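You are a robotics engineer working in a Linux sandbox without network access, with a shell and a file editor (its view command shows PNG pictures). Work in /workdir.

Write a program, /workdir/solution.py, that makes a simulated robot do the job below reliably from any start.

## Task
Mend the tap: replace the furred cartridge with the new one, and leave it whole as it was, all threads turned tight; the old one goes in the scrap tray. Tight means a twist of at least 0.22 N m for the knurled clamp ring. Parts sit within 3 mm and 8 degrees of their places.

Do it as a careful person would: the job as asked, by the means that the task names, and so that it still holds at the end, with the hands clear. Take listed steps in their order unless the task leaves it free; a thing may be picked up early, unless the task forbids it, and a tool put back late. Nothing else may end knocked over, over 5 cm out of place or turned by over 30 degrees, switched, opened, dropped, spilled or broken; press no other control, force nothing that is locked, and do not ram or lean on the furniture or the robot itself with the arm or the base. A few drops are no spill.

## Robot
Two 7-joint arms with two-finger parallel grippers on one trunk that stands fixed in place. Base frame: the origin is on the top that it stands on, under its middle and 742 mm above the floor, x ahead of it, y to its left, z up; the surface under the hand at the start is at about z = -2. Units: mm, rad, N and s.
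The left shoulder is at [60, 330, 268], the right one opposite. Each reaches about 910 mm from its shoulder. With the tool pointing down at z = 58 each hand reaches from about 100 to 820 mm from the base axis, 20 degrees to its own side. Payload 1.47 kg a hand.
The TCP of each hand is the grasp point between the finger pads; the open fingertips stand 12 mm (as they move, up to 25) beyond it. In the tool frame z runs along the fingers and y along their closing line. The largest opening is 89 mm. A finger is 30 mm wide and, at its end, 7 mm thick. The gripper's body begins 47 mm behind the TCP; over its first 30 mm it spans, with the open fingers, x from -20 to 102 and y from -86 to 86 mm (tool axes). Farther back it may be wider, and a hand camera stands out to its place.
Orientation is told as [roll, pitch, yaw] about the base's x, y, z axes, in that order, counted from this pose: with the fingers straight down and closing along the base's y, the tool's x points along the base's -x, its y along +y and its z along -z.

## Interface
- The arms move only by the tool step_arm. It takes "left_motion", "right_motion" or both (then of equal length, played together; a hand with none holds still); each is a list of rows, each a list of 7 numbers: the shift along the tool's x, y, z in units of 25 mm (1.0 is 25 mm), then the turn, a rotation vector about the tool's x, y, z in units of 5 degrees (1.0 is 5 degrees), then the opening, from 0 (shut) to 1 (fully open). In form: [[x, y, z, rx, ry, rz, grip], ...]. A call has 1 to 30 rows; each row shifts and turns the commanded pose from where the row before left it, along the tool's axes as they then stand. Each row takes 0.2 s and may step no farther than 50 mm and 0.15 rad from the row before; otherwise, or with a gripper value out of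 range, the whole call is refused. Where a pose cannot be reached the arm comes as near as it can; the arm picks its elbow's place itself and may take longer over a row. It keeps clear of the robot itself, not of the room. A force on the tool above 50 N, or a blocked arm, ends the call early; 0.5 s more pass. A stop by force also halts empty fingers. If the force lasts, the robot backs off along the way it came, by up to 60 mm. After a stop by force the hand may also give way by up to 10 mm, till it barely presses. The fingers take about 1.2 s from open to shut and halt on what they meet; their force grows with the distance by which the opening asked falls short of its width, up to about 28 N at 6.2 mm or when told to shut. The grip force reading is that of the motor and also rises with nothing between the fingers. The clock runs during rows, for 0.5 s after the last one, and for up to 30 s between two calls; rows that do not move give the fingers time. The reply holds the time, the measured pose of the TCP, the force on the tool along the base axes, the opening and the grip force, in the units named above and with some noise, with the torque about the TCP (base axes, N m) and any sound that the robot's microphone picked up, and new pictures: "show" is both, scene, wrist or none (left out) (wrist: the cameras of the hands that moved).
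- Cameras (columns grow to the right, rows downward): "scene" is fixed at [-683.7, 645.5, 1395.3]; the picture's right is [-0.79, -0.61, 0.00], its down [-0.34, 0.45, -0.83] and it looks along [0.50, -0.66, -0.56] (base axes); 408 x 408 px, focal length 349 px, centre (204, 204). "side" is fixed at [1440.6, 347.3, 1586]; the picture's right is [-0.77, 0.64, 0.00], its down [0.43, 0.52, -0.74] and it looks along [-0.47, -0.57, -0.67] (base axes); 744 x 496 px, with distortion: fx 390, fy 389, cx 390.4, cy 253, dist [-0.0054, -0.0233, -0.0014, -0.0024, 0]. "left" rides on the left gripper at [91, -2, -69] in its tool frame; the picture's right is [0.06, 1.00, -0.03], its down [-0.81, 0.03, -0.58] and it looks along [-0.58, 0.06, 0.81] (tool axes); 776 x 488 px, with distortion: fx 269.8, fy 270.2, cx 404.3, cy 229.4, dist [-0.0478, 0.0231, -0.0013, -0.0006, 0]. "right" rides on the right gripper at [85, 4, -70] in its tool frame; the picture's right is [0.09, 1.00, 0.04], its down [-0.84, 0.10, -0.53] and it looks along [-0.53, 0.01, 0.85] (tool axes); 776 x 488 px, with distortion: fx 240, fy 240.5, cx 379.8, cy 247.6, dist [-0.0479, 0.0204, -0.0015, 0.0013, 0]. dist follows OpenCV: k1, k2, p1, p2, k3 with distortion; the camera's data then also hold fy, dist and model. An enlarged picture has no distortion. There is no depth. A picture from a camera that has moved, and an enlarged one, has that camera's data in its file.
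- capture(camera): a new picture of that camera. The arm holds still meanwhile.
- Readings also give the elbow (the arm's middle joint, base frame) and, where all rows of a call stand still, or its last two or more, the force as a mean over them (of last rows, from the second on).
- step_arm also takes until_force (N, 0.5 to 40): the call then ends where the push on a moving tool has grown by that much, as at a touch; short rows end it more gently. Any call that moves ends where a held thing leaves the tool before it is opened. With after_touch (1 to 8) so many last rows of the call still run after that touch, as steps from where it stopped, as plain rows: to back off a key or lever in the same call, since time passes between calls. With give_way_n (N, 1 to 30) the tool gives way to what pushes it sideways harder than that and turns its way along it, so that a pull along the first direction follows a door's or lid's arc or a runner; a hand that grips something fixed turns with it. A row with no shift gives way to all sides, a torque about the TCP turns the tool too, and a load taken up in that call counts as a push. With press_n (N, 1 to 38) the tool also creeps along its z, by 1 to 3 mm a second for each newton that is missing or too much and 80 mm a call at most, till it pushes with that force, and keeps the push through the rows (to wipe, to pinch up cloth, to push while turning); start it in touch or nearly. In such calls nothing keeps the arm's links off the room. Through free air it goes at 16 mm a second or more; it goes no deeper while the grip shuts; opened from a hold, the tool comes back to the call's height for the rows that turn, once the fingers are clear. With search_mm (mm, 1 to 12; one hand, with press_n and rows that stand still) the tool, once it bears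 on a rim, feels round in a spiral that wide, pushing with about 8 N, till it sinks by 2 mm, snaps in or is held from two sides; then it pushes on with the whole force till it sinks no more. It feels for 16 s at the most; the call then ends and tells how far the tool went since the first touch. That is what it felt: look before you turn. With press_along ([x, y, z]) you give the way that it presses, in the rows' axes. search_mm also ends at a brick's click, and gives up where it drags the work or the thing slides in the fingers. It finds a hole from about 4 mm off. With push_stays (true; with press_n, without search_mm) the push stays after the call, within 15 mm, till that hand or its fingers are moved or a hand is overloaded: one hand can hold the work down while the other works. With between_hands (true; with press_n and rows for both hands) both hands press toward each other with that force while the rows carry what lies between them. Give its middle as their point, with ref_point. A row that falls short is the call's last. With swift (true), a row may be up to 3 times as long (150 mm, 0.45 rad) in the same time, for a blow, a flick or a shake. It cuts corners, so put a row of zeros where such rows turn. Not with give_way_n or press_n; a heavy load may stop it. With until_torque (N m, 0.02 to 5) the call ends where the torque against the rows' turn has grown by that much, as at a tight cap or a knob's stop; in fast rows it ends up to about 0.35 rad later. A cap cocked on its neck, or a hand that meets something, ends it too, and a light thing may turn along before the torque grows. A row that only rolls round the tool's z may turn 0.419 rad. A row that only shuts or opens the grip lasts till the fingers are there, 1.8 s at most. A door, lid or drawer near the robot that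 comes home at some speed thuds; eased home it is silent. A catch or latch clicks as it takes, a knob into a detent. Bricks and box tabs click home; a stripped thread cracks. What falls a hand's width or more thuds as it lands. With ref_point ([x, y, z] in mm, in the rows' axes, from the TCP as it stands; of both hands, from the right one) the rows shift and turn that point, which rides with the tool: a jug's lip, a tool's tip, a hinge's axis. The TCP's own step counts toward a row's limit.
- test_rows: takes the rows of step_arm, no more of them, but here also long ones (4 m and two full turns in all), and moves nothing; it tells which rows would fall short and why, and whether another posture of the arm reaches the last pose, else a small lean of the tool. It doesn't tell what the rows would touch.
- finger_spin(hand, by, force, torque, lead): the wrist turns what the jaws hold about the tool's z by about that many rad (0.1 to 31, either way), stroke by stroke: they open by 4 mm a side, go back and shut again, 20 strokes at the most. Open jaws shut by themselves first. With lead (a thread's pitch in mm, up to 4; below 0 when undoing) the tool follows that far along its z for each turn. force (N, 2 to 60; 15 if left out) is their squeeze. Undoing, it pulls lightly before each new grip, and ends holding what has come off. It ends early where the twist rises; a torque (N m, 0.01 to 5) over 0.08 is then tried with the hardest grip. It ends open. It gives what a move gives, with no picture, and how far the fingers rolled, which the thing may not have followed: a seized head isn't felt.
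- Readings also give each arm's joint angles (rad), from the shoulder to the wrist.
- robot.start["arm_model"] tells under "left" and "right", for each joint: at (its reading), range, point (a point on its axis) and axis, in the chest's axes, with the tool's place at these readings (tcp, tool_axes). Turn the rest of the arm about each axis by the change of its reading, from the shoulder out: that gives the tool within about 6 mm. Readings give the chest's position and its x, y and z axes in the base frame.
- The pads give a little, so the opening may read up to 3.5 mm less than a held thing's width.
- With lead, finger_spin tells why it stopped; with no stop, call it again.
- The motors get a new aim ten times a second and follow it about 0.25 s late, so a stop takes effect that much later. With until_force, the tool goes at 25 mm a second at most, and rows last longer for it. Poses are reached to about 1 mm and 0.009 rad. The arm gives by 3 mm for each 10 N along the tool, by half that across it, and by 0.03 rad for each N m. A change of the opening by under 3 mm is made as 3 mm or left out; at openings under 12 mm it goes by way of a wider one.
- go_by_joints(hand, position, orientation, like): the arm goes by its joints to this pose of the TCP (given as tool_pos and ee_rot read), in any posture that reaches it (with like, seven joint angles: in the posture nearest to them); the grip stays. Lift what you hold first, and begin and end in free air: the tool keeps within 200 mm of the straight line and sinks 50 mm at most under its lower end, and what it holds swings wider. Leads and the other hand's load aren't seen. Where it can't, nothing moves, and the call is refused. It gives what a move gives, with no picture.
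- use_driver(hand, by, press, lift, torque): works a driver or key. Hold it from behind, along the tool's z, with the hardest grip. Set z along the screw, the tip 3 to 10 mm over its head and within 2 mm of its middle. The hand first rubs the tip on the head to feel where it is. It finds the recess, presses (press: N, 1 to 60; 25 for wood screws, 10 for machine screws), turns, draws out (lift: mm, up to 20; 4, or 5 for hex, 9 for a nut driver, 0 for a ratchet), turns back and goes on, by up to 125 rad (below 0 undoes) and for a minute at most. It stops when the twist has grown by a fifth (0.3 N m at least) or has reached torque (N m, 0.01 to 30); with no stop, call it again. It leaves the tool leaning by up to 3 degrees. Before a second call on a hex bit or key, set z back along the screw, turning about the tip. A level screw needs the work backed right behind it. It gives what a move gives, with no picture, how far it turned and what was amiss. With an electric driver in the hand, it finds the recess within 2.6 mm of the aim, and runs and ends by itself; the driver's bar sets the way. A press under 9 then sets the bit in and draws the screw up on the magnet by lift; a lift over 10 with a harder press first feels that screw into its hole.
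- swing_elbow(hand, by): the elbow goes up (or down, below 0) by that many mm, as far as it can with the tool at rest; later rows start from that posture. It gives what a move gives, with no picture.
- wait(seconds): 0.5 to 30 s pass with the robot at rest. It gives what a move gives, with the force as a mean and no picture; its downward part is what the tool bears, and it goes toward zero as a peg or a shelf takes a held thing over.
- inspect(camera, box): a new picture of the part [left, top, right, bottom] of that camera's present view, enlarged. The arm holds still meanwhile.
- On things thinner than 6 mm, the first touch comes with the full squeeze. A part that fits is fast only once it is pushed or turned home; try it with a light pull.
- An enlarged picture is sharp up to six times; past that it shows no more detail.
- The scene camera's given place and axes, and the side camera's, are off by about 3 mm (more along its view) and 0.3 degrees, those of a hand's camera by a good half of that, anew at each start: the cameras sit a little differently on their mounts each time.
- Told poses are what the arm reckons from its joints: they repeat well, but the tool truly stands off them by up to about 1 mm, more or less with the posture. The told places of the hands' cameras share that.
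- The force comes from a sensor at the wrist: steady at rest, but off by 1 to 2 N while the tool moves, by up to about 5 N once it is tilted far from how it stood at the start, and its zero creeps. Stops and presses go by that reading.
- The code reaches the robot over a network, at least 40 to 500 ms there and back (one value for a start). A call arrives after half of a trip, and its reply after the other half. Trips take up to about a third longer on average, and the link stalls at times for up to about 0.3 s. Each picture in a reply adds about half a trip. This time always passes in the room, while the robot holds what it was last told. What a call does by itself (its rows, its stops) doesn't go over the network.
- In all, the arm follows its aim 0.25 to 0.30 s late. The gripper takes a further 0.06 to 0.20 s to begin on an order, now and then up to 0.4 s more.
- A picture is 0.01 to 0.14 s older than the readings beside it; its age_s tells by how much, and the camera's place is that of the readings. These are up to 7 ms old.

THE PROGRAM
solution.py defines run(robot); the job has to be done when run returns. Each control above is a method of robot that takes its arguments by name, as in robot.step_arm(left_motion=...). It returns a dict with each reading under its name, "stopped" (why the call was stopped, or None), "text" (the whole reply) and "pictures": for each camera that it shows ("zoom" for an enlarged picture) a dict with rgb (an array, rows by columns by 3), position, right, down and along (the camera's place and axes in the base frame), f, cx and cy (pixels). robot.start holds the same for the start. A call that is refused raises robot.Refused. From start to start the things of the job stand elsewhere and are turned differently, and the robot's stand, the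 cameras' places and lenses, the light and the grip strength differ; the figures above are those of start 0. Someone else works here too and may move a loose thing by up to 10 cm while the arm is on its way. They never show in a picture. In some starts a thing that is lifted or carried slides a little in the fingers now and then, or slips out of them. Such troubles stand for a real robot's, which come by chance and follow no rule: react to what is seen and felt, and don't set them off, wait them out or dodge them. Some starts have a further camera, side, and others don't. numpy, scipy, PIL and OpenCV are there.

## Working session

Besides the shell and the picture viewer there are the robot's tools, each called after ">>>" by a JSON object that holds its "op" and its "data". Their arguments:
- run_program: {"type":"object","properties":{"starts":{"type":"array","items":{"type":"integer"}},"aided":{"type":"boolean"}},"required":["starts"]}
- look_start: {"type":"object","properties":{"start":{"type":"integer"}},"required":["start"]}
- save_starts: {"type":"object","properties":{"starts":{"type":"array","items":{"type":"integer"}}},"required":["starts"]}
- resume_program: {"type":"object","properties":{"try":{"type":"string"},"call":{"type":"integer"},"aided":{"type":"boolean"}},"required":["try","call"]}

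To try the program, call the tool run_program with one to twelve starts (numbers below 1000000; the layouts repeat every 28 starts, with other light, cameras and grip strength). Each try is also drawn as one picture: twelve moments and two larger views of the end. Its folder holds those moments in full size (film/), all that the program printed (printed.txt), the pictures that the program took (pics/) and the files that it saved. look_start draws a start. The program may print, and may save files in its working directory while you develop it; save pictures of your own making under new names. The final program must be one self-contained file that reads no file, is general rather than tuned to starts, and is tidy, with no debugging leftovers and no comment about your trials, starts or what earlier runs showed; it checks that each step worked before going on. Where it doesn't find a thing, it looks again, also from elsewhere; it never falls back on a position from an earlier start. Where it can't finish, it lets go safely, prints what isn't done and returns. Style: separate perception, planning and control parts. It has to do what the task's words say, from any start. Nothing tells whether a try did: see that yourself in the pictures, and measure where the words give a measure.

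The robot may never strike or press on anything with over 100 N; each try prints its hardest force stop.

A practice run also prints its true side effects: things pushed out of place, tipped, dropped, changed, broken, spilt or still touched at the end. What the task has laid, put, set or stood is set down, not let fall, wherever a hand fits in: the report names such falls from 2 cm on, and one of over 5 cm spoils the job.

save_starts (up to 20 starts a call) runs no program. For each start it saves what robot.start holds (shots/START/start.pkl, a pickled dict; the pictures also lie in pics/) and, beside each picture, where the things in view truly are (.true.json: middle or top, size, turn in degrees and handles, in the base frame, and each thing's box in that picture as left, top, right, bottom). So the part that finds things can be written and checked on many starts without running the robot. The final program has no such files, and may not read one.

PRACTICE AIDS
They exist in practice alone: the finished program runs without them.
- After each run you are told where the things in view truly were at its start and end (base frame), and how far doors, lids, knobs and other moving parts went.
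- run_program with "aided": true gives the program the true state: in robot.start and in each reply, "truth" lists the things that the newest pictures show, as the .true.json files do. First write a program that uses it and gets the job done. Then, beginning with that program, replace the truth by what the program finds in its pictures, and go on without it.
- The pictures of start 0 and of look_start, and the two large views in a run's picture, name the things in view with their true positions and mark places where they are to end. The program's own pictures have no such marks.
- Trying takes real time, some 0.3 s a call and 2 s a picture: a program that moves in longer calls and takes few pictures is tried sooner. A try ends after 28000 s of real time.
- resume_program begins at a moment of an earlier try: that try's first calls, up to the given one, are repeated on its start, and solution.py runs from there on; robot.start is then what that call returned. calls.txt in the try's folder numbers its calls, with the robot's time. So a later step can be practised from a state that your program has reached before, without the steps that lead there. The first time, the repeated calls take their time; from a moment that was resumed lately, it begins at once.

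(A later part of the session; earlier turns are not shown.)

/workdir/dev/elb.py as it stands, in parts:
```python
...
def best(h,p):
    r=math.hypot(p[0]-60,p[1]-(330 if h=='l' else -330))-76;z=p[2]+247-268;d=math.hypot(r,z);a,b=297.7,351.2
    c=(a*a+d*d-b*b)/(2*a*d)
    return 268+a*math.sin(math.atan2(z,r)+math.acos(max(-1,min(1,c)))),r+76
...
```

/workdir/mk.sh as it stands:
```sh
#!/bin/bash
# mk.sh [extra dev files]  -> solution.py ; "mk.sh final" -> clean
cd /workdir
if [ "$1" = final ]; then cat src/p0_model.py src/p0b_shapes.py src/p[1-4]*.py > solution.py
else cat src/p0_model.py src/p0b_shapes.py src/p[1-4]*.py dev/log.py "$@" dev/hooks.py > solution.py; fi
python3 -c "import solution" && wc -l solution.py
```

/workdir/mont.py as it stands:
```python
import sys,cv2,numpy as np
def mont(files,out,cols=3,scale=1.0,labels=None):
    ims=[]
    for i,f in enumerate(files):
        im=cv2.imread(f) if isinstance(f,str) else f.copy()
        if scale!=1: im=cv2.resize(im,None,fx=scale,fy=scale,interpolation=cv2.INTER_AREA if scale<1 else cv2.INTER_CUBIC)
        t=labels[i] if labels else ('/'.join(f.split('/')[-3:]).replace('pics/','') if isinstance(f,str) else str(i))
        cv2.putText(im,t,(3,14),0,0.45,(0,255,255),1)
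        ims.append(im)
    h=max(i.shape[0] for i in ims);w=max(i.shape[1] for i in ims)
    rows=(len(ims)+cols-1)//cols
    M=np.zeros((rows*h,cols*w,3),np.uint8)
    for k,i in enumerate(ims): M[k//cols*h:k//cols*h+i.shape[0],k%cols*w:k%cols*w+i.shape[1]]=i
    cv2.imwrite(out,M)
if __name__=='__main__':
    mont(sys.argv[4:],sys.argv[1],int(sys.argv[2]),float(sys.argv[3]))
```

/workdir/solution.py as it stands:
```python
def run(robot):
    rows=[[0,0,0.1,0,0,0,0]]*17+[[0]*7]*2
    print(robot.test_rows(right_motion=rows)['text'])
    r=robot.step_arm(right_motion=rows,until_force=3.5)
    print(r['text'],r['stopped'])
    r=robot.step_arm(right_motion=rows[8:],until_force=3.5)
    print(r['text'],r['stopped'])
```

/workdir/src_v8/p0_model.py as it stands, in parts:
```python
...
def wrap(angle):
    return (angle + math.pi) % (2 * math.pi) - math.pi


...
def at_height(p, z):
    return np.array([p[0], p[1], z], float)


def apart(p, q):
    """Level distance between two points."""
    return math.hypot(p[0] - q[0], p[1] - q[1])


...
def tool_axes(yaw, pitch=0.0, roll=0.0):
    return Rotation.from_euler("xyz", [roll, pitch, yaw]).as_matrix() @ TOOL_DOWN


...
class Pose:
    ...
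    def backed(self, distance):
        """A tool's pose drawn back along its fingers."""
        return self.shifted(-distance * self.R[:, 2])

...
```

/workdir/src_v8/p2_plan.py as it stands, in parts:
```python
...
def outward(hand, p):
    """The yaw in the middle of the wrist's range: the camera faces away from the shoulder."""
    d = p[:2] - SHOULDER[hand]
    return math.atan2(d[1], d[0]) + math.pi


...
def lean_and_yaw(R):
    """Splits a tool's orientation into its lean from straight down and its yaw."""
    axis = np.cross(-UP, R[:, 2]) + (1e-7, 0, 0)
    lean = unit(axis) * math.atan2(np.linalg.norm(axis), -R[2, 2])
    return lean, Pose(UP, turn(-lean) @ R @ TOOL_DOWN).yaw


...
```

>>> {"op": "resume_program", "data": {"try": "054_start1026", "call": 214}}

```text
start 1026: the program ran to its end; ended at 410 s after 3 calls; force stops 0; side effects: tp worn is still touched; picture: runs/055_start1026/film.png
truly, at the start (base frame, mm): mixer tap middle [260.0, 172.0, 74.0], turned 92.0 degrees; new cartridge middle [129.0, -27.0, 36.0], turned -175.0 degrees; tap dome middle [262.0, 104.0, 159.0], turned 92.0 degrees; tap lever middle [261.0, 144.0, 194.0], turned 92.0 degrees; scrap tray top [125.0, -170.0, -6.0], turned 91.0 degrees
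truly, at the end (base frame, mm): mixer tap middle [259.0, 172.0, 74.0], turned 92.0 degrees; new cartridge middle [129.0, -27.0, 36.0], turned -175.0 degrees; knurled clamp ring middle [300.0, -322.0, -2.0], turned -57.0 degrees; tap dome middle [300.0, -194.0, 5.0], turned 90.0 degrees; tap lever middle [339.0, -67.0, 8.0], turned 1.0 degrees; furred cartridge middle [133.0, -146.0, 43.0], turned 91.0 degrees; scrap tray top [125.0, -170.0, -6.0], turned 91.0 degrees; scrap tray middle [125.0, -170.0, 8.0], turned 91.0 degrees; cartridge stand middle [128.0, -28.0, 0.0], turned 92.0 degrees
every row is in reach
clock: 407.3
left_tool_pos: [330.5, 659.5, 429.5]
left_ee_rot: [0.004, 0.0, -2.26]
left_ft_force: [0.1, 0.3, 0.2]
left_mean force: [0.14, 0.22, 0.07]
left_torque: [-0.03, 0.0, 0.01]
left_width: 88.9
left_gripper_force: 0.0
left_joint angles: [-0.443, -0.131, -0.396, 1.59, -0.047, 1.672, 0.04]
left_elbow: [60.2, 352.1, 565.2]
right_tool_pos: [131.4, -147.5, 70.2]
right_ee_rot: [0.002, -0.005, -2.021]
right_ft_force: [0.2, 0.1, -0.9]
right_mean force: [0.21, 0.2, -0.92]
right_torque: [0.01, 0.03, 0.01]
right_width: 23.1
right_gripper_force: 28.3
right_joint angles: [0.934, -0.826, 0.433, 3.156, 0.435, 0.817, -0.194]
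right_elbow: [-66.8, -463.9, 501.9]
right joints allow a turn about the tool's z of: [0.0, -2.967]
chest position: [-0.0, -0.3, 268.0]
chest axes: [[1.0, 0.0, 0.0], [0.0, 1.0, 0.0], [0.0, 0.0, 1.0]]
head pan, tilt: [0.145, 1.047] None
clock: 410.1
left_tool_pos: [330.5, 659.5, 429.5]
left_ee_rot: [0.004, 0.0, -2.26]
left_ft_force: [0.1, 0.3, 0.1]
left_mean force: [0.15, 0.26, 0.09]
left_torque: [-0.03, 0.01, 0.01]
left_width: 88.9
left_gripper_force: 0.0
left_joint angles: [-0.443, -0.131, -0.396, 1.59, -0.047, 1.672, 0.04]
left_elbow: [60.2, 352.1, 565.2]
right_tool_pos: [131.4, -147.5, 70.2]
right_ee_rot: [0.002, -0.005, -2.021]
right_ft_force: [0.2, 0.2, -0.9]
right_mean force: [0.18, 0.21, -0.9]
right_torque: [0.0, 0.03, 0.01]
right_width: 23.1
right_gripper_force: 28.1
right_joint angles: [0.934, -0.826, 0.433, 3.156, 0.435, 0.817, -0.194]
right_elbow: [-66.8, -463.9, 501.9]
right joints allow a turn about the tool's z of: [0.0, -2.967]
chest position: [-0.0, -0.3, 268.0]
chest axes: [[1.0, 0.0, 0.0], [0.0, 1.0, 0.0], [0.0, 0.0, 1.0]]
head pan, tilt: [0.145, 1.047] None
```

```bash
cd /workdir && ./mk.sh final && ls runs/053_start1020/pics/*.png | sed 's/.*\///;s/_zoom.png//' | tr '\n' ' '; awk '$1>=520' runs/053_start1020/calls.txt | awk '{printf "%s:%s:%s ", $1,$2,substr($4,1,4)}' | cut -c1-6000
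```

```text
1996 solution.py
000_left.png 000_right.png 000_scene.png 000_side.png 008 010 013 022 024 027 039 043 047 051 054 058 062 078 098 107 110 129 138 142 232 240 244 261 264 265 273 283 287 291 293 310 313 314 323 326 329 334 336 345 346 375 400 405 409 411 423 424 495 507 512 516 518 527 528 544 557 561 565 571 574 578 581 585 587 603 611 614 617 620 624 627 630 633 637 639 651 655 658 662 664 673 697 700 703 715 717 726 748 756 767 769 781 782 797 814 520:1045.9:step 521:1046.2:insp 522:1067.6:test 523:1069.6:step 524:1069.9:insp 525:1070.4:test 526:1072.8:step 527:1073.2:insp 528:1081.3:test 529:1087.3:step 530:1088.6:wait 531:1088.9:insp 532:1090.5:wait 533:1090.8:insp 534:1092.4:step 535:1093.8:step 536:1095.2:step 537:1098.9:step 538:1100.9:step 539:1102.3:step 540:1104.3:step 541:1105.2:test 542:1112.0:step 543:1114.0:step 544:1116.0:step 545:1117.4:step 546:1117.9:test 547:1121.3:step 548:1123.6:step 549:1123.9:insp 550:1147.0:step 551:1150.9:step 552:1152.0:swin 553:1155.0:go_b 554:1155.3:test 555:1160.4:step 556:1160.7:insp 557:1161.2:test 558:1163.8:step 559:1164.1:insp 560:1168.1:test 561:1171.8:step 562:1172.1:insp 563:1172.6:test 564:1174.8:step 565:1175.1:insp 566:1197.8:test 567:1201.7:step 568:1201.9:insp 569:1202.5:test 570:1204.9:step 571:1205.2:insp 572:1208.9:test 573:1211.3:step 574:1211.6:insp 575:1212.2:test 576:1214.6:step 577:1214.9:insp 578:1219.0:test 579:1225.2:step 580:1226.5:wait 581:1226.8:insp 582:1228.4:wait 583:1228.7:insp 584:1230.4:step 585:1233.8:step 586:1235.8:step 587:1237.2:step 588:1239.2:step 589:1242.0:step 590:1244.1:step 591:1245.5:step 592:1246.0:test 593:1251.0:step 594:1253.3:step 595:1253.6:insp 596:1277.2:test 597:1279.6:step 598:1279.9:insp 599:1280.5:test 600:1282.9:step 601:1283.2:insp 602:1291.3:test 603:1295.3:step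 604:1296.8:wait 605:1297.1:insp 606:1298.7:wait 607:1299.0:insp 608:1300.7:step 609:1304.1:step 610:1306.1:step 611:1307.5:step 612:1309.5:step 613:1309.9:test 614:1316.7:step 615:1323.0:step 616:1323.3:insp 617:1324.1:test 618:1331.4:step 619:1334.2:step 620:1336.2:step 621:1337.7:step 622:1340.8:step 623:1342.9:step 624:1344.3:step 625:1346.2:step 626:1347.6:step 627:1348.6:step 628:1352.7:step 629:1353.8:swin 630:1354.9:go_b 631:1357.7:step 632:1358.6:test 633:1365.8:step 634:1368.0:step 635:1369.4:step 636:1369.9:test 637:1372.2:step 638:1374.2:step 639:1374.5:insp 640:1395.5:test 641:1397.7:step 642:1398.0:insp 643:1398.5:test 644:1400.8:step 645:1401.1:insp 646:1410.2:step 647:1412.8:step 648:1414.0:swin 649:1415.0:go_b 650:1417.8:step 651:1418.2:test 652:1425.0:step 653:1429.2:step 654:1430.7:step 655:1432.0:wait 656:1432.3:insp 657:1433.9:wait 658:1434.2:insp 659:1435.9:step 660:1439.5:step 661:1441.8:step 662:1443.2:step 663:1445.2:step 664:1445.6:test 665:1452.4:step 666:1457.0:step 667:1457.3:insp 668:1458.2:test 669:1465.6:step 670:1468.5:step 671:1470.8:step 672:1472.2:step 673:1473.8:step 674:1477.0:step 675:1479.5:step 676:1481.0:step 677:1483.0:step 678:1484.5:step 679:1485.5:step 680:1490.0:step 681:1491.1:swin 682:1492.4:go_b 683:1495.2:step 684:1496.1:test 685:1503.7:step 686:1506.3:step 687:1508.5:step 688:1508.9:insp 689:1510.6:step 690:1513.3:step 691:1515.3:step 692:1516.8:step 693:1517.2:test 694:1520.0:step 695:1521.8:step 696:1522.1:insp 697:1524.2:step 698:1528.2:step 699:1529.4:swin 700:1530.6:go_b 701:1533.4:step 702:1533.8:test 703:1540.6:step 704:1541.7:step 705:1543.1:step 706:1544.4:wait 707:1544.7:insp 708:1546.2:wait 709:1546.6:insp 710:1548.2:step 711:1549.6:step 712:1551.0:step 713:1552.4:step 714:1556.1:step 715:1558.1:step 716:1559.5:step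 717:1561.5:step 718:1562.0:test 719:1566.8:step 720:1568.2:wait 721:1568.5:insp 722:1569.2:insp 723:1571.7:step 724:1573.1:step 725:1574.5:step 726:1576.0:step 727:1578.6:step 728:1580.0:step 729:1581.5:step 730:1582.9:step 731:1584.3:step 732:1585.7:step 733:1587.1:step 734:1589.1:step 735:1590.6:step 736:1590.9:insp 737:1593.0:step 738:1595.5:step 739:1596.8:step 740:1598.3:step 741:1599.7:step 742:1601.1:step 743:1602.5:step 744:1605.2:step 745:1606.6:step 746:1608.0:step 747:1609.4:step 748:1610.8:step 749:1612.2:step 750:1613.6:step 751:1615.1:step 752:1616.7:step 753:1617.1:insp 754:1619.6:step 755:1624.0:step 756:1625.1:swin 757:1627.0:go_b 758:1629.8:step 
```

```bash
cd /workdir && python3 mont.py m.png 5 0.36 runs/053_start1020/pics/{557,561,565,571,574,578,581,585,587,603,611,614,627,630,633,637,639,651,655,658,662,664,673,697,700,703,715,717,726,748}_zoom.png
```

```text
(no output)
```

View /workdir/m.png

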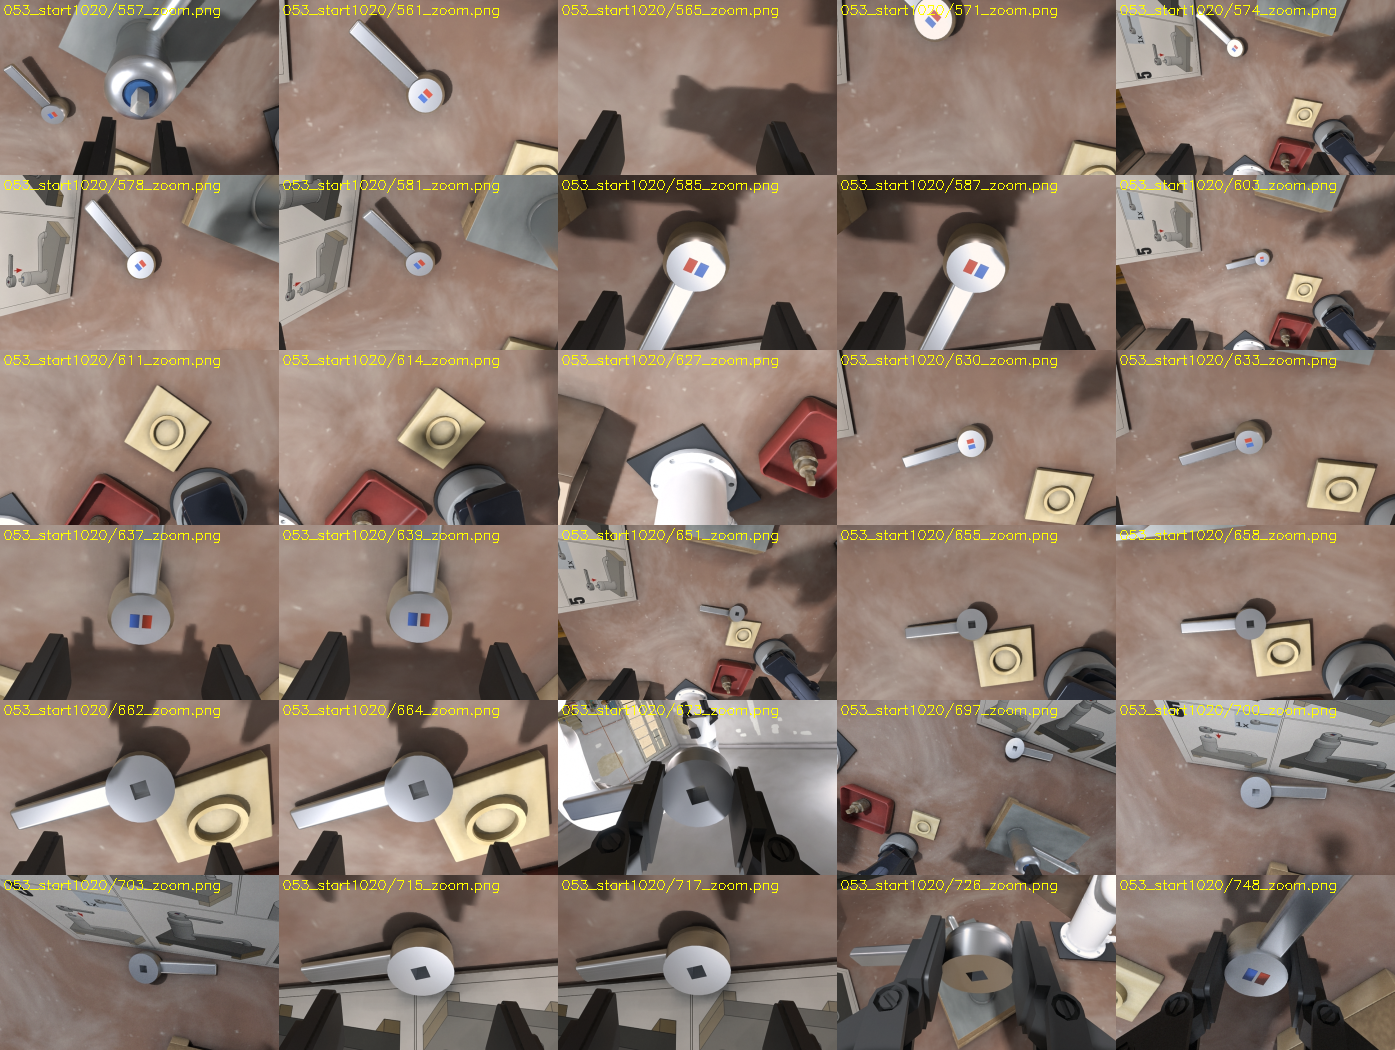

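```bash
cd /workdir && cat > /tmp/st.py <<'E'
import sys,glob,re,ast
sys.path.insert(0,'/workdir')
from solution import *
def stretch(hand,tool):
    back = tool.backed(WRIST_BACK).p - at_height(SHOULDER[hand], SHOULDER_HEIGHT)
    along = back @ tool.R[:, 2]
    return math.hypot(along, math.sqrt(max(back @ back - along ** 2, 0)) - WRIST_ASIDE)
out=[]
for f in sorted(glob.glob('runs/0[2-5]*/log.txt')):
    L=open(f).read().split('\n');best=None
    for i,l in enumerate(L):
        m=re.match(r'(\d+) [\d.]+ ([lr]) \d+ (\[.*?\]) (\[.*?\]) F .* el (-?\d+)( j\S+)?',l)
        if not m: continue
        hand='left' if m[2]=='l' else 'right';p=np.array(ast.literal_eval(m[3]));e=np.radians(ast.literal_eval(m[4]))
        t=Pose(p,tool_axes(e[2],e[1],e[0]));s=stretch(hand,t)
        bad='nothing to stand' in ' '.join(L[i+1:i+5]) and L[i+1].startswith('#')
        row=(round(s),f[5:-8],m[1],'r%.0f z%.0f'%(apart(p,SHOULDER[hand]),p[2]),'tw%.1f'%wrap(lean_and_yaw(t.R)[1]-outward(hand,p)),'lean%.2f'%np.linalg.norm(lean_and_yaw(t.R)[0]),m[5],m[6],'BAD' if bad else 'oor' if 'out of reach' in l else '')
        if bad: out.append(row)
        elif best is None or row<best: best=row
    if best and best[0]<140: out.append(best)
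for r in sorted(out,key=lambda r:r[0]): print(*r)
E
python3 /tmp/st.py
```

```text
95 044_start364 132 r177 z88 tw-1.0 lean0.79 307  j2.5,-1.5,-1.2 
98 025_start27 198 r192 z57 tw-0.1 lean0.09 162 None 
98 027_start27 198 r180 z57 tw0.0 lean0.05 149 None oor
98 041_start335 237 r177 z56 tw-0.0 lean0.03 144  j0.8,-2.0,-1.5 
99 038_start317 211 r189 z63 tw-0.1 lean0.08 182  j1.1,-1.9,-1.4 
99 044_start366 410 r253 z108 tw2.9 lean0.40 220  j2.0,-1.8,-1.2 oor
100 026_start22 252 r141 z81 tw-0.2 lean0.05 162 None oor
100 046_start388 396 r150 z86 tw-1.0 lean0.01 160  j1.9,-2.0,-1.2 
108 042_start345 240 r188 z63 tw-0.1 lean0.04 371  j1.0,-1.3,-1.1 
110 041_start336 226 r177 z62 tw0.1 lean0.00 309  j1.4,-1.5,-1.2 
111 031_start316 208 r177 z65 tw0.1 lean0.00 376  j0.4,-1.3,-1.1 
113 031_start289 206 r185 z64 tw-0.1 lean0.02 315  j1.1,-1.5,-1.2 
113 042_start344 221 r182 z64 tw0.1 lean0.01 405  j0.4,-1.2,-1.0 
114 046_start380 177 r260 z131 tw1.9 lean0.72 486  j1.6,-0.9,-0.3 
115 031_start280 214 r184 z63 tw1.8 lean0.00 428  j1.3,-1.1,-0.9 
116 044_start369 75 r167 z93 tw-2.0 lean0.01 356  j0.3,-1.4,-0.8 
117 028_start305 227 r213 z54 tw0.3 lean0.09 397 None 
118 028_start289 226 r189 z64 tw-0.1 lean0.01 358 None 
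118 038_start324 244 r184 z68 tw-1.6 lean0.00 439  j0.6,-1.1,-0.8 
118 042_start352 257 r185 z67 tw-1.6 lean0.00 447  j0.6,-1.0,-0.8 
119 025_start16 234 r185 z69 tw-1.6 lean0.01 451 None 
119 026_start26 191 r203 z58 tw0.2 lean0.05 405 None 
119 038_start321 211 r210 z59 tw0.0 lean0.08 351  j1.5,-1.3,-1.3 
120 026_start16 239 r186 z68 tw-1.6 lean0.01 439 None 
120 028_start281 204 r189 z65 tw0.1 lean0.01 333 None 
121 023_start26 186 r206 z58 tw0.2 lean0.06 393 None 
121 041_start326 229 r190 z57 tw-0.0 lean0.01 313  j2.0,-1.5,-1.3 
122 051_start388 264 r147 z121 tw1.4 lean0.01 311  j1.6,-1.6,-0.6 
124 041_start330 220 r209 z59 tw0.2 lean0.05 414  j0.0,-1.1,-1.1 
127 041_start327 260 r194 z66 tw-0.1 lean0.00 360  j1.5,-1.3,-1.2 
129 028_start293 212 r210 z59 tw-0.0 lean0.04 518 None 
129 028_start299 238 r194 z75 tw0.3 lean0.01 493 None BAD
129 041_start328 229 r205 z73 tw-0.1 lean0.04 502  j0.7,-0.8,0.4 BAD
129 041_start338 210 r217 z60 tw-0.0 lean0.07 522  j-0.6,-0.7,-0.5 
129 054_start1026 215 r196 z70 tw-0.1 lean0.00 499  j0.9,-0.8,0.4 BAD
130 038_start289 209 r189 z86 tw-0.1 lean0.00 474  j0.1,-1.0,0.4 BAD
130 038_start289 208 r189 z86 tw-0.1 lean0.00 473  j0.1,-1.0,0.4 
130 041_start334 248 r202 z55 tw0.2 lean0.00 524  j-0.5,-0.7,-0.4 
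130 054_start1020 236 r192 z74 tw2.4 lean0.01 494  j1.5,-0.9,0.4 BAD
132 028_start299 237 r194 z83 tw0.3 lean0.01 492 None 
132 041_start328 228 r205 z79 tw-0.1 lean0.04 501  j0.8,-0.8,0.3 
132 054_start1020 235 r192 z79 tw2.4 lean0.01 487  j1.5,-0.9,0.4 
132 054_start1026 214 r196 z75 tw-0.1 lean0.00 495  j0.9,-0.9,0.4 
133 042_start343 279 r202 z66 tw0.2 lean0.00 402  j0.6,-1.2,-1.1 
134 022_start16 315 r348 z92 tw0.4 lean1.10 460 None oor
134 038_start315 254 r203 z66 tw0.3 lean0.00 392  j0.6,-1.2,-1.1 
135 026_start2 176 r215 z60 tw0.0 lean0.04 518 None 
135 042_start349 220 r208 z59 tw-0.0 lean0.01 529  j0.5,-0.7,0.2 
136 025_start3 246 r207 z61 tw-0.3 lean0.01 530 None 
136 028_start300 217 r205 z64 tw-0.1 lean0.00 522 None 
137 038_start319 256 r208 z65 tw0.2 lean0.01 521  j0.5,-0.7,0.4 
138 040_start320 77 r281 z73 tw-0.7 lean0.77 560  j-0.1,-0.4,0.0 
138 042_start347 273 r207 z62 tw0.2 lean0.01 525  j0.5,-0.7,0.4 
139 044_start370 129 r148 z113 tw0.7 lean0.11 433  j1.0,-1.2,-0.1 
```

```bash
cd /workdir && cmp solution.py dev/final_053.py && cmp solution.py runs/053_start1020/solution.py && echo "solution.py is the tested file"
```

```text
solution.py is the tested file
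```

>>> {"op": "run_program", "data": {"starts": [1032,1033,1034,1035,1036,1037,1038,1039]}}

```text
start 1032: the program ran to its end; ended at 874 s after 504 calls; force stops 0; side effects: none; picture: runs/056_start1032/film.png
truly, at the start (base frame, mm): mixer tap middle [185.0, -143.0, 77.0], turned -95.0 degrees; new cartridge middle [288.0, 192.0, 40.0], turned -100.0 degrees; tap dome middle [190.0, -76.0, 162.0], turned -95.0 degrees; tap lever middle [187.0, -115.0, 196.0], turned -95.0 degrees; scrap tray top [333.0, 360.0, -2.0], turned -101.0 degrees; tap leaflet middle [628.0, -193.0, 127.0], turned -94.0 degrees; cartridge stand middle [289.0, 191.0, 4.0], turned -72.0 degrees
truly, at the end (base frame, mm): mixer tap middle [185.0, -142.0, 77.0], turned -95.0 degrees; new cartridge middle [189.0, -75.0, 160.0], turned -96.0 degrees; tap dome middle [190.0, -75.0, 162.0], turned -95.0 degrees; tap lever middle [187.0, -114.0, 196.0], turned -95.0 degrees; furred cartridge middle [333.0, 351.0, 32.0], turned -13.0 degrees; scrap tray top [333.0, 360.0, -2.0], turned -101.0 degrees
The clamp ring is turned tight with 0.72 N m.
The tap is mended.

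start 1033: the program ran to its end; ended at 1074 s after 518 calls; force stops 0; side effects: none; picture: runs/056_start1033/film.png
truly, at the start (base frame, mm): mixer tap middle [298.0, -211.0, 70.0], turned -73.0 degrees; new cartridge middle [235.0, 96.0, 34.0], turned -11.0 degrees; tap dome middle [279.0, -149.0, 151.0], turned -73.0 degrees; tap lever middle [290.0, -186.0, 184.0], turned -73.0 degrees; scrap tray top [261.0, 274.0, -5.0], turned -98.0 degrees; tap leaflet middle [638.0, -264.0, 123.0], turned -92.0 degrees
truly, at the end (base frame, mm): mixer tap middle [298.0, -212.0, 70.0], turned -73.0 degrees; new cartridge middle [278.0, -150.0, 150.0], turned -74.0 degrees; tap dome middle [279.0, -150.0, 151.0], turned -73.0 degrees; tap lever middle [290.0, -186.0, 184.0], turned -73.0 degrees; scrap tray top [261.0, 274.0, -5.0], turned -98.0 degrees
The clamp ring is turned tight with 0.66 N m.
Trying again: the lever is not seen where it was
The tap is mended.

start 1034: the program ran to its end; ended at 1000 s after 513 calls; force stops 0; side effects: none; picture: runs/056_start1034/film.png
truly, at the start (base frame, mm): mixer tap middle [222.0, -79.0, 73.0], turned -35.0 degrees; new cartridge middle [188.0, 267.0, 36.0], turned 76.0 degrees; tap dome middle [168.0, -42.0, 154.0], turned -35.0 degrees; tap lever middle [199.0, -64.0, 188.0], turned -35.0 degrees; scrap tray top [199.0, 447.0, -4.0], turned -123.0 degrees; tap leaflet middle [640.0, 28.0, 124.0], turned -86.0 degrees; cartridge stand middle [187.0, 267.0, 1.0], turned -111.0 degrees; scrap tray middle [199.0, 447.0, 10.0], turned -123.0 degrees
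truly, at the end (base frame, mm): mixer tap middle [220.0, -78.0, 73.0], turned -35.0 degrees; new cartridge middle [166.0, -41.0, 153.0], turned -35.0 degrees; tap dome middle [167.0, -40.0, 154.0], turned -30.0 degrees; tap lever middle [198.0, -62.0, 188.0], turned -35.0 degrees; scrap tray top [199.0, 447.0, -4.0], turned -123.0 degrees
The clamp ring is turned tight with 0.52 N m.
The tap is mended.

start 1035: the program ran to its end; ended at 1243 s after 483 calls; force stops 0; side effects: none; picture: runs/056_start1035/film.png
truly, at the start (base frame, mm): mixer tap middle [260.0, 179.0, 72.0], turned 85.0 degrees; new cartridge middle [195.0, -197.0, 36.0], turned 85.0 degrees; tap dome middle [254.0, 114.0, 154.0], turned 85.0 degrees; tap lever middle [258.0, 152.0, 187.0], turned 85.0 degrees; scrap tray top [233.0, -338.0, -4.0], turned 78.0 degrees; cartridge stand middle [193.0, -197.0, 1.0], turned 79.0 degrees
truly, at the end (base frame, mm): mixer tap middle [260.0, 178.0, 72.0], turned 86.0 degrees; new cartridge middle [257.0, 113.0, 153.0], turned 85.0 degrees; knurled clamp ring middle [419.0, -204.0, -1.0], turned 118.0 degrees; tap dome middle [215.0, -47.0, 6.0], turned 135.0 degrees; tap lever middle [359.0, -68.0, 8.0], turned 0.0 degrees; furred cartridge middle [254.0, -331.0, 28.0], turned 20.0 degrees; scrap tray top [233.0, -338.0, -4.0], turned 78.0 degrees
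Trying again: the jaws did not get the clamp ring
Stopped: the clamp ring was not found. Not done: fit the clamp ring; fit the dome; fit the lever.

start 1036: the program ran to its end; ended at 1059 s after 595 calls; force stops 0; side effects: none; picture: runs/056_start1036/film.png
truly, at the start (base frame, mm): mixer tap middle [259.0, -230.0, 80.0], turned -98.0 degrees; new cartridge middle [193.0, 71.0, 43.0], turned 38.0 degrees; tap dome middle [268.0, -163.0, 164.0], turned -98.0 degrees; tap lever middle [263.0, -202.0, 198.0], turned -98.0 degrees; scrap tray top [194.0, 239.0, 2.0], turned -90.0 degrees; tap leaflet middle [626.0, -249.0, 130.0], turned -91.0 degrees
truly, at the end (base frame, mm): mixer tap middle [259.0, -230.0, 80.0], turned -98.0 degrees; new cartridge middle [267.0, -163.0, 163.0], turned -99.0 degrees; tap dome middle [268.0, -163.0, 164.0], turned -88.0 degrees; tap lever middle [263.0, -202.0, 198.0], turned -98.0 degrees; furred cartridge middle [187.0, 245.0, 35.0], turned -30.0 degrees; scrap tray top [194.0, 239.0, 2.0], turned -90.0 degrees
Trying again: the arm fell short
Trying again: the part left the fingers
The clamp ring is turned tight with 0.58 N m.
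The tap is mended.

start 1037: the program ran to its end; ended at 1294 s after 669 calls; force stops 0; side effects: none; picture: runs/056_start1037/film.png
truly, at the start (base frame, mm): mixer tap middle [322.0, -257.0, 86.0], turned -84.0 degrees; new cartridge middle [197.0, 98.0, 45.0], turned -15.0 degrees; tap dome middle [314.0, -184.0, 178.0], turned -84.0 degrees; tap lever middle [319.0, -227.0, 216.0], turned -84.0 degrees; scrap tray top [211.0, 266.0, -1.0], turned -107.0 degrees; cartridge stand middle [197.0, 99.0, 6.0], turned -87.0 degrees
truly, at the end (base frame, mm): mixer tap middle [322.0, -258.0, 86.0], turned -84.0 degrees; new cartridge middle [313.0, -185.0, 177.0], turned -84.0 degrees; tap dome middle [314.0, -184.0, 178.0], turned -86.0 degrees; tap lever middle [318.0, -227.0, 216.0], turned -85.0 degrees; furred cartridge middle [210.0, 237.0, 36.0], turned -50.0 degrees; scrap tray top [211.0, 266.0, -1.0], turned -107.0 degrees
Trying again: the tap is not where it stood
Trying again: the tap is not where it stood
Trying again: the part left the fingers
Trying again: the part left the fingers
Trying again: the part left the fingers
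The clamp ring is turned tight with 0.48 N m.
Trying again: the part left the fingers
The tap is mended.

start 1038: the program ran to its end; ended at 970 s after 514 calls; force stops 0; side effects: none; picture: runs/056_start1038/film.png
truly, at the start (base frame, mm): mixer tap middle [283.0, -88.0, 76.0], turned -59.0 degrees; new cartridge middle [222.0, 300.0, 39.0], turned -24.0 degrees; tap dome middle [248.0, -31.0, 158.0], turned -59.0 degrees; tap lever middle [269.0, -64.0, 192.0], turned -59.0 degrees; scrap tray top [189.0, 507.0, -1.0], turned -64.0 degrees; tap leaflet middle [638.0, -15.0, 128.0], turned -89.0 degrees; cartridge stand middle [223.0, 301.0, 5.0], turned -79.0 degrees
truly, at the end (base frame, mm): mixer tap middle [282.0, -87.0, 76.0], turned -58.0 degrees; new cartridge middle [246.0, -31.0, 157.0], turned -59.0 degrees; tap dome middle [247.0, -31.0, 158.0], turned -59.0 degrees; tap lever middle [267.0, -64.0, 192.0], turned -59.0 degrees; furred cartridge middle [194.0, 503.0, 32.0], turned 59.0 degrees; scrap tray top [189.0, 507.0, -1.0], turned -64.0 degrees
The clamp ring is turned tight with 0.47 N m.
The tap is mended.

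start 1039: the program ran to its end; ended at 963 s after 486 calls; force stops 0; side effects: none; picture: runs/056_start1039/film.png
truly, at the start (base frame, mm): mixer tap middle [188.0, -104.0, 76.0], turned -96.0 degrees; new cartridge middle [254.0, 242.0, 40.0], turned -55.0 degrees; tap dome middle [195.0, -39.0, 157.0], turned -96.0 degrees; tap lever middle [191.0, -77.0, 190.0], turned -96.0 degrees; scrap tray top [253.0, 400.0, 0.0], turned -90.0 degrees; cartridge stand middle [255.0, 243.0, 5.0], turned -86.0 degrees; tap leaflet middle [649.0, -122.0, 129.0], turned -84.0 degrees
truly, at the end (base frame, mm): mixer tap middle [188.0, -104.0, 76.0], turned -96.0 degrees; new cartridge middle [194.0, -39.0, 156.0], turned -96.0 degrees; tap dome middle [195.0, -39.0, 157.0], turned -94.0 degrees; tap lever middle [191.0, -77.0, 190.0], turned -95.0 degrees; furred cartridge middle [267.0, 411.0, 33.0], turned -3.0 degrees; scrap tray top [253.0, 400.0, 0.0], turned -90.0 degrees
The clamp ring is turned tight with 0.49 N m.
The tap is mended.
```

>>> {"op": "run_program", "data": {"starts": [1040,1041,1042,1043,1044,1045,1046,1047]}}

```text
start 1040: the program ran to its end; ended at 1257 s after 649 calls; force stops 0; side effects: none; picture: runs/057_start1040/film.png
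truly, at the start (base frame, mm): mixer tap middle [306.0, -216.0, 77.0], turned -126.0 degrees; new cartridge middle [235.0, 149.0, 39.0], turned 152.0 degrees; tap dome middle [346.0, -161.0, 163.0], turned -126.0 degrees; tap lever middle [323.0, -193.0, 198.0], turned -126.0 degrees; scrap tray top [208.0, 328.0, -3.0], turned -93.0 degrees
truly, at the end (base frame, mm): mixer tap middle [307.0, -216.0, 77.0], turned -126.0 degrees; new cartridge middle [346.0, -160.0, 162.0], turned -128.0 degrees; tap dome middle [347.0, -160.0, 163.0], turned 114.0 degrees; tap lever middle [323.0, -192.0, 198.0], turned -127.0 degrees; scrap tray top [208.0, 328.0, -3.0], turned -93.0 degrees
Trying again: the part left the fingers
Trying again: the part left the fingers
The clamp ring is turned tight with 0.56 N m.
The tap is mended.

start 1041: the program ran to its end; ended at 979 s after 512 calls; force stops 0; side effects: none; picture: runs/057_start1041/film.png
truly, at the start (base frame, mm): mixer tap middle [268.0, 369.0, 82.0], turned 83.0 degrees; new cartridge middle [250.0, 32.0, 43.0], turned -65.0 degrees; tap dome middle [259.0, 299.0, 170.0], turned 83.0 degrees; tap lever middle [264.0, 339.0, 206.0], turned 83.0 degrees; scrap tray top [198.0, -159.0, 0.0], turned 88.0 degrees
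truly, at the end (base frame, mm): mixer tap middle [267.0, 368.0, 82.0], turned 83.0 degrees; new cartridge middle [260.0, 298.0, 169.0], turned 83.0 degrees; tap dome middle [259.0, 298.0, 170.0], turned 83.0 degrees; tap lever middle [264.0, 339.0, 206.0], turned 83.0 degrees; furred cartridge middle [216.0, -129.0, 35.0], turned 30.0 degrees; scrap tray top [198.0, -159.0, 0.0], turned 88.0 degrees
The clamp ring is turned tight with 0.65 N m.
The tap is mended.

start 1042: the program ran to its end; ended at 1069 s after 557 calls; force stops 0; side effects: none; picture: runs/057_start1042/film.png
truly, at the start (base frame, mm): mixer tap middle [249.0, 173.0, 71.0], turned 22.0 degrees; new cartridge middle [167.0, -15.0, 34.0], turned -71.0 degrees; tap dome middle [188.0, 149.0, 153.0], turned 22.0 degrees; tap lever middle [224.0, 163.0, 186.0], turned 22.0 degrees; scrap tray top [182.0, -157.0, -6.0], turned 89.0 degrees
truly, at the end (base frame, mm): mixer tap middle [246.0, 173.0, 71.0], turned 21.0 degrees; new cartridge middle [185.0, 148.0, 152.0], turned 22.0 degrees; tap dome middle [185.0, 150.0, 153.0], turned 21.0 degrees; tap lever middle [221.0, 163.0, 186.0], turned 21.0 degrees; furred cartridge middle [195.0, -137.0, 27.0], turned -120.0 degrees; scrap tray top [182.0, -157.0, -6.0], turned 89.0 degrees
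Trying again: the clamp ring is not seen where it was
The clamp ring is turned tight with 0.51 N m.
The tap is mended.

start 1043: the program ran to its end; ended at 760 s after 393 calls; force stops 0; side effects: none; picture: runs/057_start1043/film.png
truly, at the start (base frame, mm): mixer tap middle [269.0, -180.0, 85.0], turned -4.0 degrees; new cartridge middle [216.0, 200.0, 45.0], turned 93.0 degrees; tap dome middle [197.0, -175.0, 174.0], turned -4.0 degrees; tap lever middle [239.0, -178.0, 211.0], turned -4.0 degrees; scrap tray top [251.0, 352.0, 1.0], turned -101.0 degrees
truly, at the end (base frame, mm): mixer tap middle [268.0, -180.0, 85.0], turned -3.0 degrees; new cartridge middle [214.0, 195.0, 45.0], turned 91.0 degrees; knurled clamp ring middle [383.0, 163.0, 5.0], turned -92.0 degrees; tap dome middle [300.0, -425.0, 12.0], turned -89.0 degrees; tap lever middle [320.0, 37.0, 15.0], turned 0.0 degrees; furred cartridge middle [258.0, 360.0, 37.0], turned 136.0 degrees; scrap tray top [251.0, 352.0, 1.0], turned -101.0 degrees
Trying again: the jaws did not get the new cartridge
Trying again: the jaws did not get the new cartridge
Trying again: the jaws did not get the new cartridge
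Trying again: the jaws did not get the new cartridge
Trying again: the jaws did not get the new cartridge
Trying again: the jaws did not get the new cartridge
Trying again: the jaws did not get the new cartridge
Stopped: the jaws did not get the new cartridge. Not done: fit the new cartridge; fit the clamp ring; fit the dome; fit the lever.

start 1044: the program ran to its end; ended at 926 s after 496 calls; force stops 0; side effects: none; picture: runs/057_start1044/film.png
truly, at the start (base frame, mm): mixer tap middle [318.0, -164.0, 85.0], turned -154.0 degrees; new cartridge middle [256.0, 167.0, 44.0], turned 5.0 degrees; tap dome middle [383.0, -131.0, 176.0], turned -154.0 degrees; tap lever middle [345.0, -150.0, 213.0], turned -154.0 degrees; scrap tray top [228.0, 362.0, -1.0], turned -77.0 degrees
truly, at the end (base frame, mm): mixer tap middle [318.0, -164.0, 85.0], turned -154.0 degrees; new cartridge middle [384.0, -130.0, 175.0], turned -154.0 degrees; tap dome middle [384.0, -132.0, 176.0], turned -152.0 degrees; tap lever middle [346.0, -150.0, 213.0], turned -154.0 degrees; scrap tray top [228.0, 362.0, -1.0], turned -77.0 degrees
The clamp ring is turned tight with 0.51 N m.
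The tap is mended.

start 1045: the program ran to its end; ended at 918 s after 515 calls; force stops 0; side effects: none; picture: runs/057_start1045/film.png
truly, at the start (base frame, mm): mixer tap middle [393.0, -197.0, 83.0], turned -87.0 degrees; new cartridge middle [224.0, 92.0, 43.0], turned -7.0 degrees; tap dome middle [389.0, -126.0, 172.0], turned -87.0 degrees; tap lever middle [391.0, -168.0, 208.0], turned -87.0 degrees; scrap tray top [231.0, 290.0, -1.0], turned -84.0 degrees
truly, at the end (base frame, mm): mixer tap middle [393.0, -197.0, 83.0], turned -87.0 degrees; new cartridge middle [389.0, -126.0, 170.0], turned -88.0 degrees; tap dome middle [390.0, -126.0, 172.0], turned -90.0 degrees; tap lever middle [392.0, -168.0, 208.0], turned -87.0 degrees; furred cartridge middle [237.0, 271.0, 35.0], turned -57.0 degrees; scrap tray top [231.0, 290.0, -1.0], turned -84.0 degrees
The clamp ring is turned tight with 0.76 N m.
The tap is mended.

start 1046: the program ran to its end; ended at 882 s after 509 calls; force stops 0; side effects: none; picture: runs/057_start1046/film.png
truly, at the start (base frame, mm): mixer tap middle [162.0, -156.0, 82.0], turned -2.0 degrees; new cartridge middle [230.0, 128.0, 45.0], turned 148.0 degrees; tap dome middle [95.0, -154.0, 166.0], turned -2.0 degrees; tap lever middle [134.0, -155.0, 201.0], turned -2.0 degrees; scrap tray top [267.0, 274.0, 4.0], turned -90.0 degrees
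truly, at the end (base frame, mm): mixer tap middle [161.0, -156.0, 82.0], turned -2.0 degrees; new cartridge middle [94.0, -155.0, 165.0], turned -4.0 degrees; tap dome middle [94.0, -154.0, 166.0], turned -1.0 degrees; tap lever middle [133.0, -155.0, 201.0], turned -2.0 degrees; furred cartridge middle [275.0, 264.0, 37.0], turned 29.0 degrees; scrap tray top [267.0, 274.0, 4.0], turned -90.0 degrees
The clamp ring is turned tight with 0.45 N m.
The tap is mended.

start 1047: the program ran to its end; ended at 1139 s after 614 calls; force stops 0; side effects: none; picture: runs/057_start1047/film.png
truly, at the start (base frame, mm): mixer tap middle [314.0, -325.0, 81.0], turned -120.0 degrees; new cartridge middle [219.0, 10.0, 41.0], turned -135.0 degrees; tap dome middle [351.0, -263.0, 171.0], turned -120.0 degrees; tap lever middle [330.0, -299.0, 207.0], turned -120.0 degrees; scrap tray top [215.0, 204.0, -3.0], turned -86.0 degrees; cartridge stand middle [219.0, 9.0, 3.0], turned -91.0 degrees
truly, at the end (base frame, mm): mixer tap middle [314.0, -325.0, 81.0], turned -120.0 degrees; new cartridge middle [349.0, -262.0, 169.0], turned -120.0 degrees; tap dome middle [350.0, -263.0, 171.0], turned -120.0 degrees; tap lever middle [329.0, -299.0, 207.0], turned -120.0 degrees; furred cartridge middle [218.0, 195.0, 33.0], turned 159.0 degrees; scrap tray top [215.0, 204.0, -3.0], turned -86.0 degrees
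Trying again: the part left the fingers
The clamp ring is turned tight with 0.56 N m.
The tap is mended.
```

```bash
cd /workdir && for r in 056_start1035 057_start1043 056_start1037; do echo $r; ls runs/$r/pics/*.png | sed 's/.*\///;s/_zoom.png//' | tr '\n' ' '; echo; done; sed -n '/^class Part/,$p' src/p0b_shapes.py
```

```text
056_start1035
000_left.png 000_right.png 000_scene.png 000_side.png 008 010 013 022 024 027 031 035 039 043 046 050 054 070 091 100 104 122 131 135 207 216 219 261 265 268 271 272 281 284 287 291 293 304 305 338 359 364 368 370 380 383 387 390 397 400 404 407 410 414 417 420 424 431 434 442 445 449 452 455 459 462 471 475 483 487 491 494 502 506 509 512 515 519 522 525 532 
057_start1043
000_left.png 000_right.png 000_scene.png 000_side.png 008 010 013 021 024 026 030 034 037 041 044 048 051 068 084 094 097 114 123 127 207 215 219 239 248 251 262 264 272 275 276 285 288 291 296 298 309 314 316 327 332 334 345 350 352 363 368 370 381 386 388 399 404 406 420 425 427 
056_start1037
000_left.png 000_right.png 000_scene.png 000_side.png 008 010 013 021 024 026 038 042 046 050 053 057 061 077 098 107 111 112 113 119 120 121 127 146 155 159 241 256 265 268 308 311 312 321 324 331 335 337 349 353 356 360 363 367 370 373 377 380 384 386 396 397 429 453 458 462 464 478 482 485 489 491 500 501 577 587 591 595 597 608 609 624 640 644 648 650 667 670 673 677 679 689 690 707 722 
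class Part:
    """A part of the tap at its nominal size. Its origin is the middle of its foot."""
    name: str
    seat: float     # its foot over the table when it is fitted
    entry: float    # if it stops higher than this over its seat, it bears on a rim
    top: float      # its top over its foot
    width: float    # where the jaws take it
    grip: float     # the fingertips over its foot
    astride: float  # the jaws' opening for a press on its top
    keyed: bool     # whether its turn about its axis matters
    tint: tuple     # the range of its colour, as log(green / blue)
    seen: float     # the share of its contour that has to lie on edges of a picture
    pinches: list   # where else the jaws can take it: middle, closing direction and width
    solids: list    # its round body comes first

    def may_rest(self, R):
        """A tall part doesn't come to stand on its head."""
        return R[2, 2] > -0.7 or self.top < self.width


def all_round(width, *heights):
    return [(z * UP, heading(i * math.pi / 8), width) for z in heights for i in range(8)]


def by_faces(width, radius):
    return [(radius * heading(i * math.pi / 4) + width / 2 * UP, UP, width) for i in range(8)]


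OLD = Part("furred cartridge", seat=131.3, entry=27.0, top=67.0, width=22.8, grip=36.5, astride=0.0, keyed=True,
           tint=(-0.12, 0.6), seen=0.4,
           pinches=all_round(22.8, 42.5, 50) + all_round(33.0, 8, 24) + [(33.3 * UP, UP, 66.6)],
           solids=[lathe((0, 0), (16.7, 0), (16.7, 33.2), (11.6, 33.2), (11.6, 45.5), (10.7, 46.9), (0, 46.9)),
                   lathe((15, 2.3), (16.8, 2.3), (16.8, 5.4), (15, 5.4)),
                   block((-4.7, 4.7), (-4.7, 4.7), (46.9, 65.4)),
                   block((-2.7, 2.7), (-19.6, -15.3), (24.3, 33.4))])
NEW = replace(OLD, name="new cartridge", tint=(-3.0, -0.12), seen=0.45)
RING = Part("clamp ring", seat=155.0, entry=16.0, top=15.0, width=46.5, grip=1.5, astride=28.0, keyed=False,
            tint=(0.33, 3.0), seen=0.4,
            pinches=all_round(46.5, -2, 3, 7.5, 12, 17) + by_faces(14.5, 16),
            solids=[lathe((23.8, 0), (23.8, 11.4), (22.5, 14), (12, 14), (12, 11), (20, 11), (20, 0))])
DOME = Part("dome", seat=152.0, entry=9.0, top=29.0, width=53.7, grip=3.0, astride=21.0, keyed=False,
            tint=(-0.3, 0.33), seen=0.53,
            pinches=all_round(53.7, 4, 12, 20) + by_faces(28.0, 8),
            solids=[lathe((27.2, 0), (27.2, 20), (24.5, 20), (24.5, 0)),
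                    lathe((27.2, 20), (26.3, 22), (23.6, 25.8), (16.5, 28.5), (12.7, 28.5), (12.7, 20))])
HANDLE = [(np.array([x, 0, 15.6 + 0.14 * x]), unit(np.array(closing)), width)
          for closing, width in (((-0.14, 0, 1), 8.5), ((0, 1, 0), 17.5), ((0, 1, 0.4), 18.3), ((0, 1, -0.4), 18.3))
          for x in (50, 80)]
LEVER = Part("lever", seat=183.9, entry=8.0, top=23.9, width=42.1, grip=3.0, astride=0.0, keyed=True,
             tint=DOME.tint, seen=0.55,
             pinches=all_round(42.1, 4, 12) + HANDLE,
             solids=[lathe((0, 0), (21, 0), (21, 19.8), (18.1, 23.9), (0, 23.9)),
                     block((15, 97.2), (-8, 8), (12.6, 18.6), slope=0.14),
                     block((-4.8, 4.8), (0.9, 6.7), (23.9, 24)),
                     block((-4.8, 4.8), (-6.7, -0.9), (23.9, 24)),
                     block((-5.2, 5.2), (-5.2, 5.2), (-0.1, 0))])

PLATE_MIDDLE, PLATE_SIZE, PLATE_TOP = 67.3, (249.3, 163.0), 58.1
NECK_TOP = 164.1
SPOUT = [block((20, 165), (-11, 11), (80, 104), slope=0.2).rough(), block((159, 183), (-11, 11), (96, 132)).rough()]
TAP_BODY = [lathe((26.4, PLATE_TOP), (26.4, 150.6), (17, 150.6), (17, PLATE_TOP)),
            lathe((20.1, 150.6), (20.1, 162.4), (19.5, NECK_TOP), (17.9, NECK_TOP), (17, 150.6)),
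            block((-57.4, 191.9), (-81.5, 81.5), (PLATE_TOP - 0.1, PLATE_TOP)),
            block((-57.4, 191.9), (-81.5, 81.5), (20, PLATE_TOP - 1)).rough(),
            *SPOUT]
TRAY_SIZE, TRAY_RIM, TRAY_FLOOR = (154.0, 124.0), 35.0, 4.0
STAND_SEAT, STAND_TOP = 11.3, 19.0
TRAY = Shape([block((-80, 80), (-65, 65), (-TRAY_FLOOR, TRAY_RIM - TRAY_FLOOR))])
STAND = Shape([lathe((0, 0), (58, 0), (58, STAND_TOP), (0, STAND_TOP))])
ARM_FOOT = Shape([lathe((0, 0), (72, 0), (72, 260), (0, 260)), block((-85, 85), (-85, 85), (0, 6))])
TRUNK = Shape([lathe((0, 0), (60, 0), (60, 50), (45, 260), (0, 260))])


def tap_shape(parts, scale, unsure=None):
    """The tap with these parts on it; the unsure one only hides what is behind it."""
    return Shape(TAP_BODY + [(solid.rough() if part is unsure else solid).lifted(part.seat)
                             for part in parts for solid in part.solids], scale)


@lru_cache
def finger_shape(width):
    """The fingers and their links in the tool's axes."""
    tip = fingertip(width)
    return Shape([block((-16, 16), sorted((side * (width / 2 - 0.5), side * (width / 2 + thick))), (-60, tip - back))
                  for side in (1, -1) for thick, back in ((9, -1), (16, 18), (42, 45))])
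```

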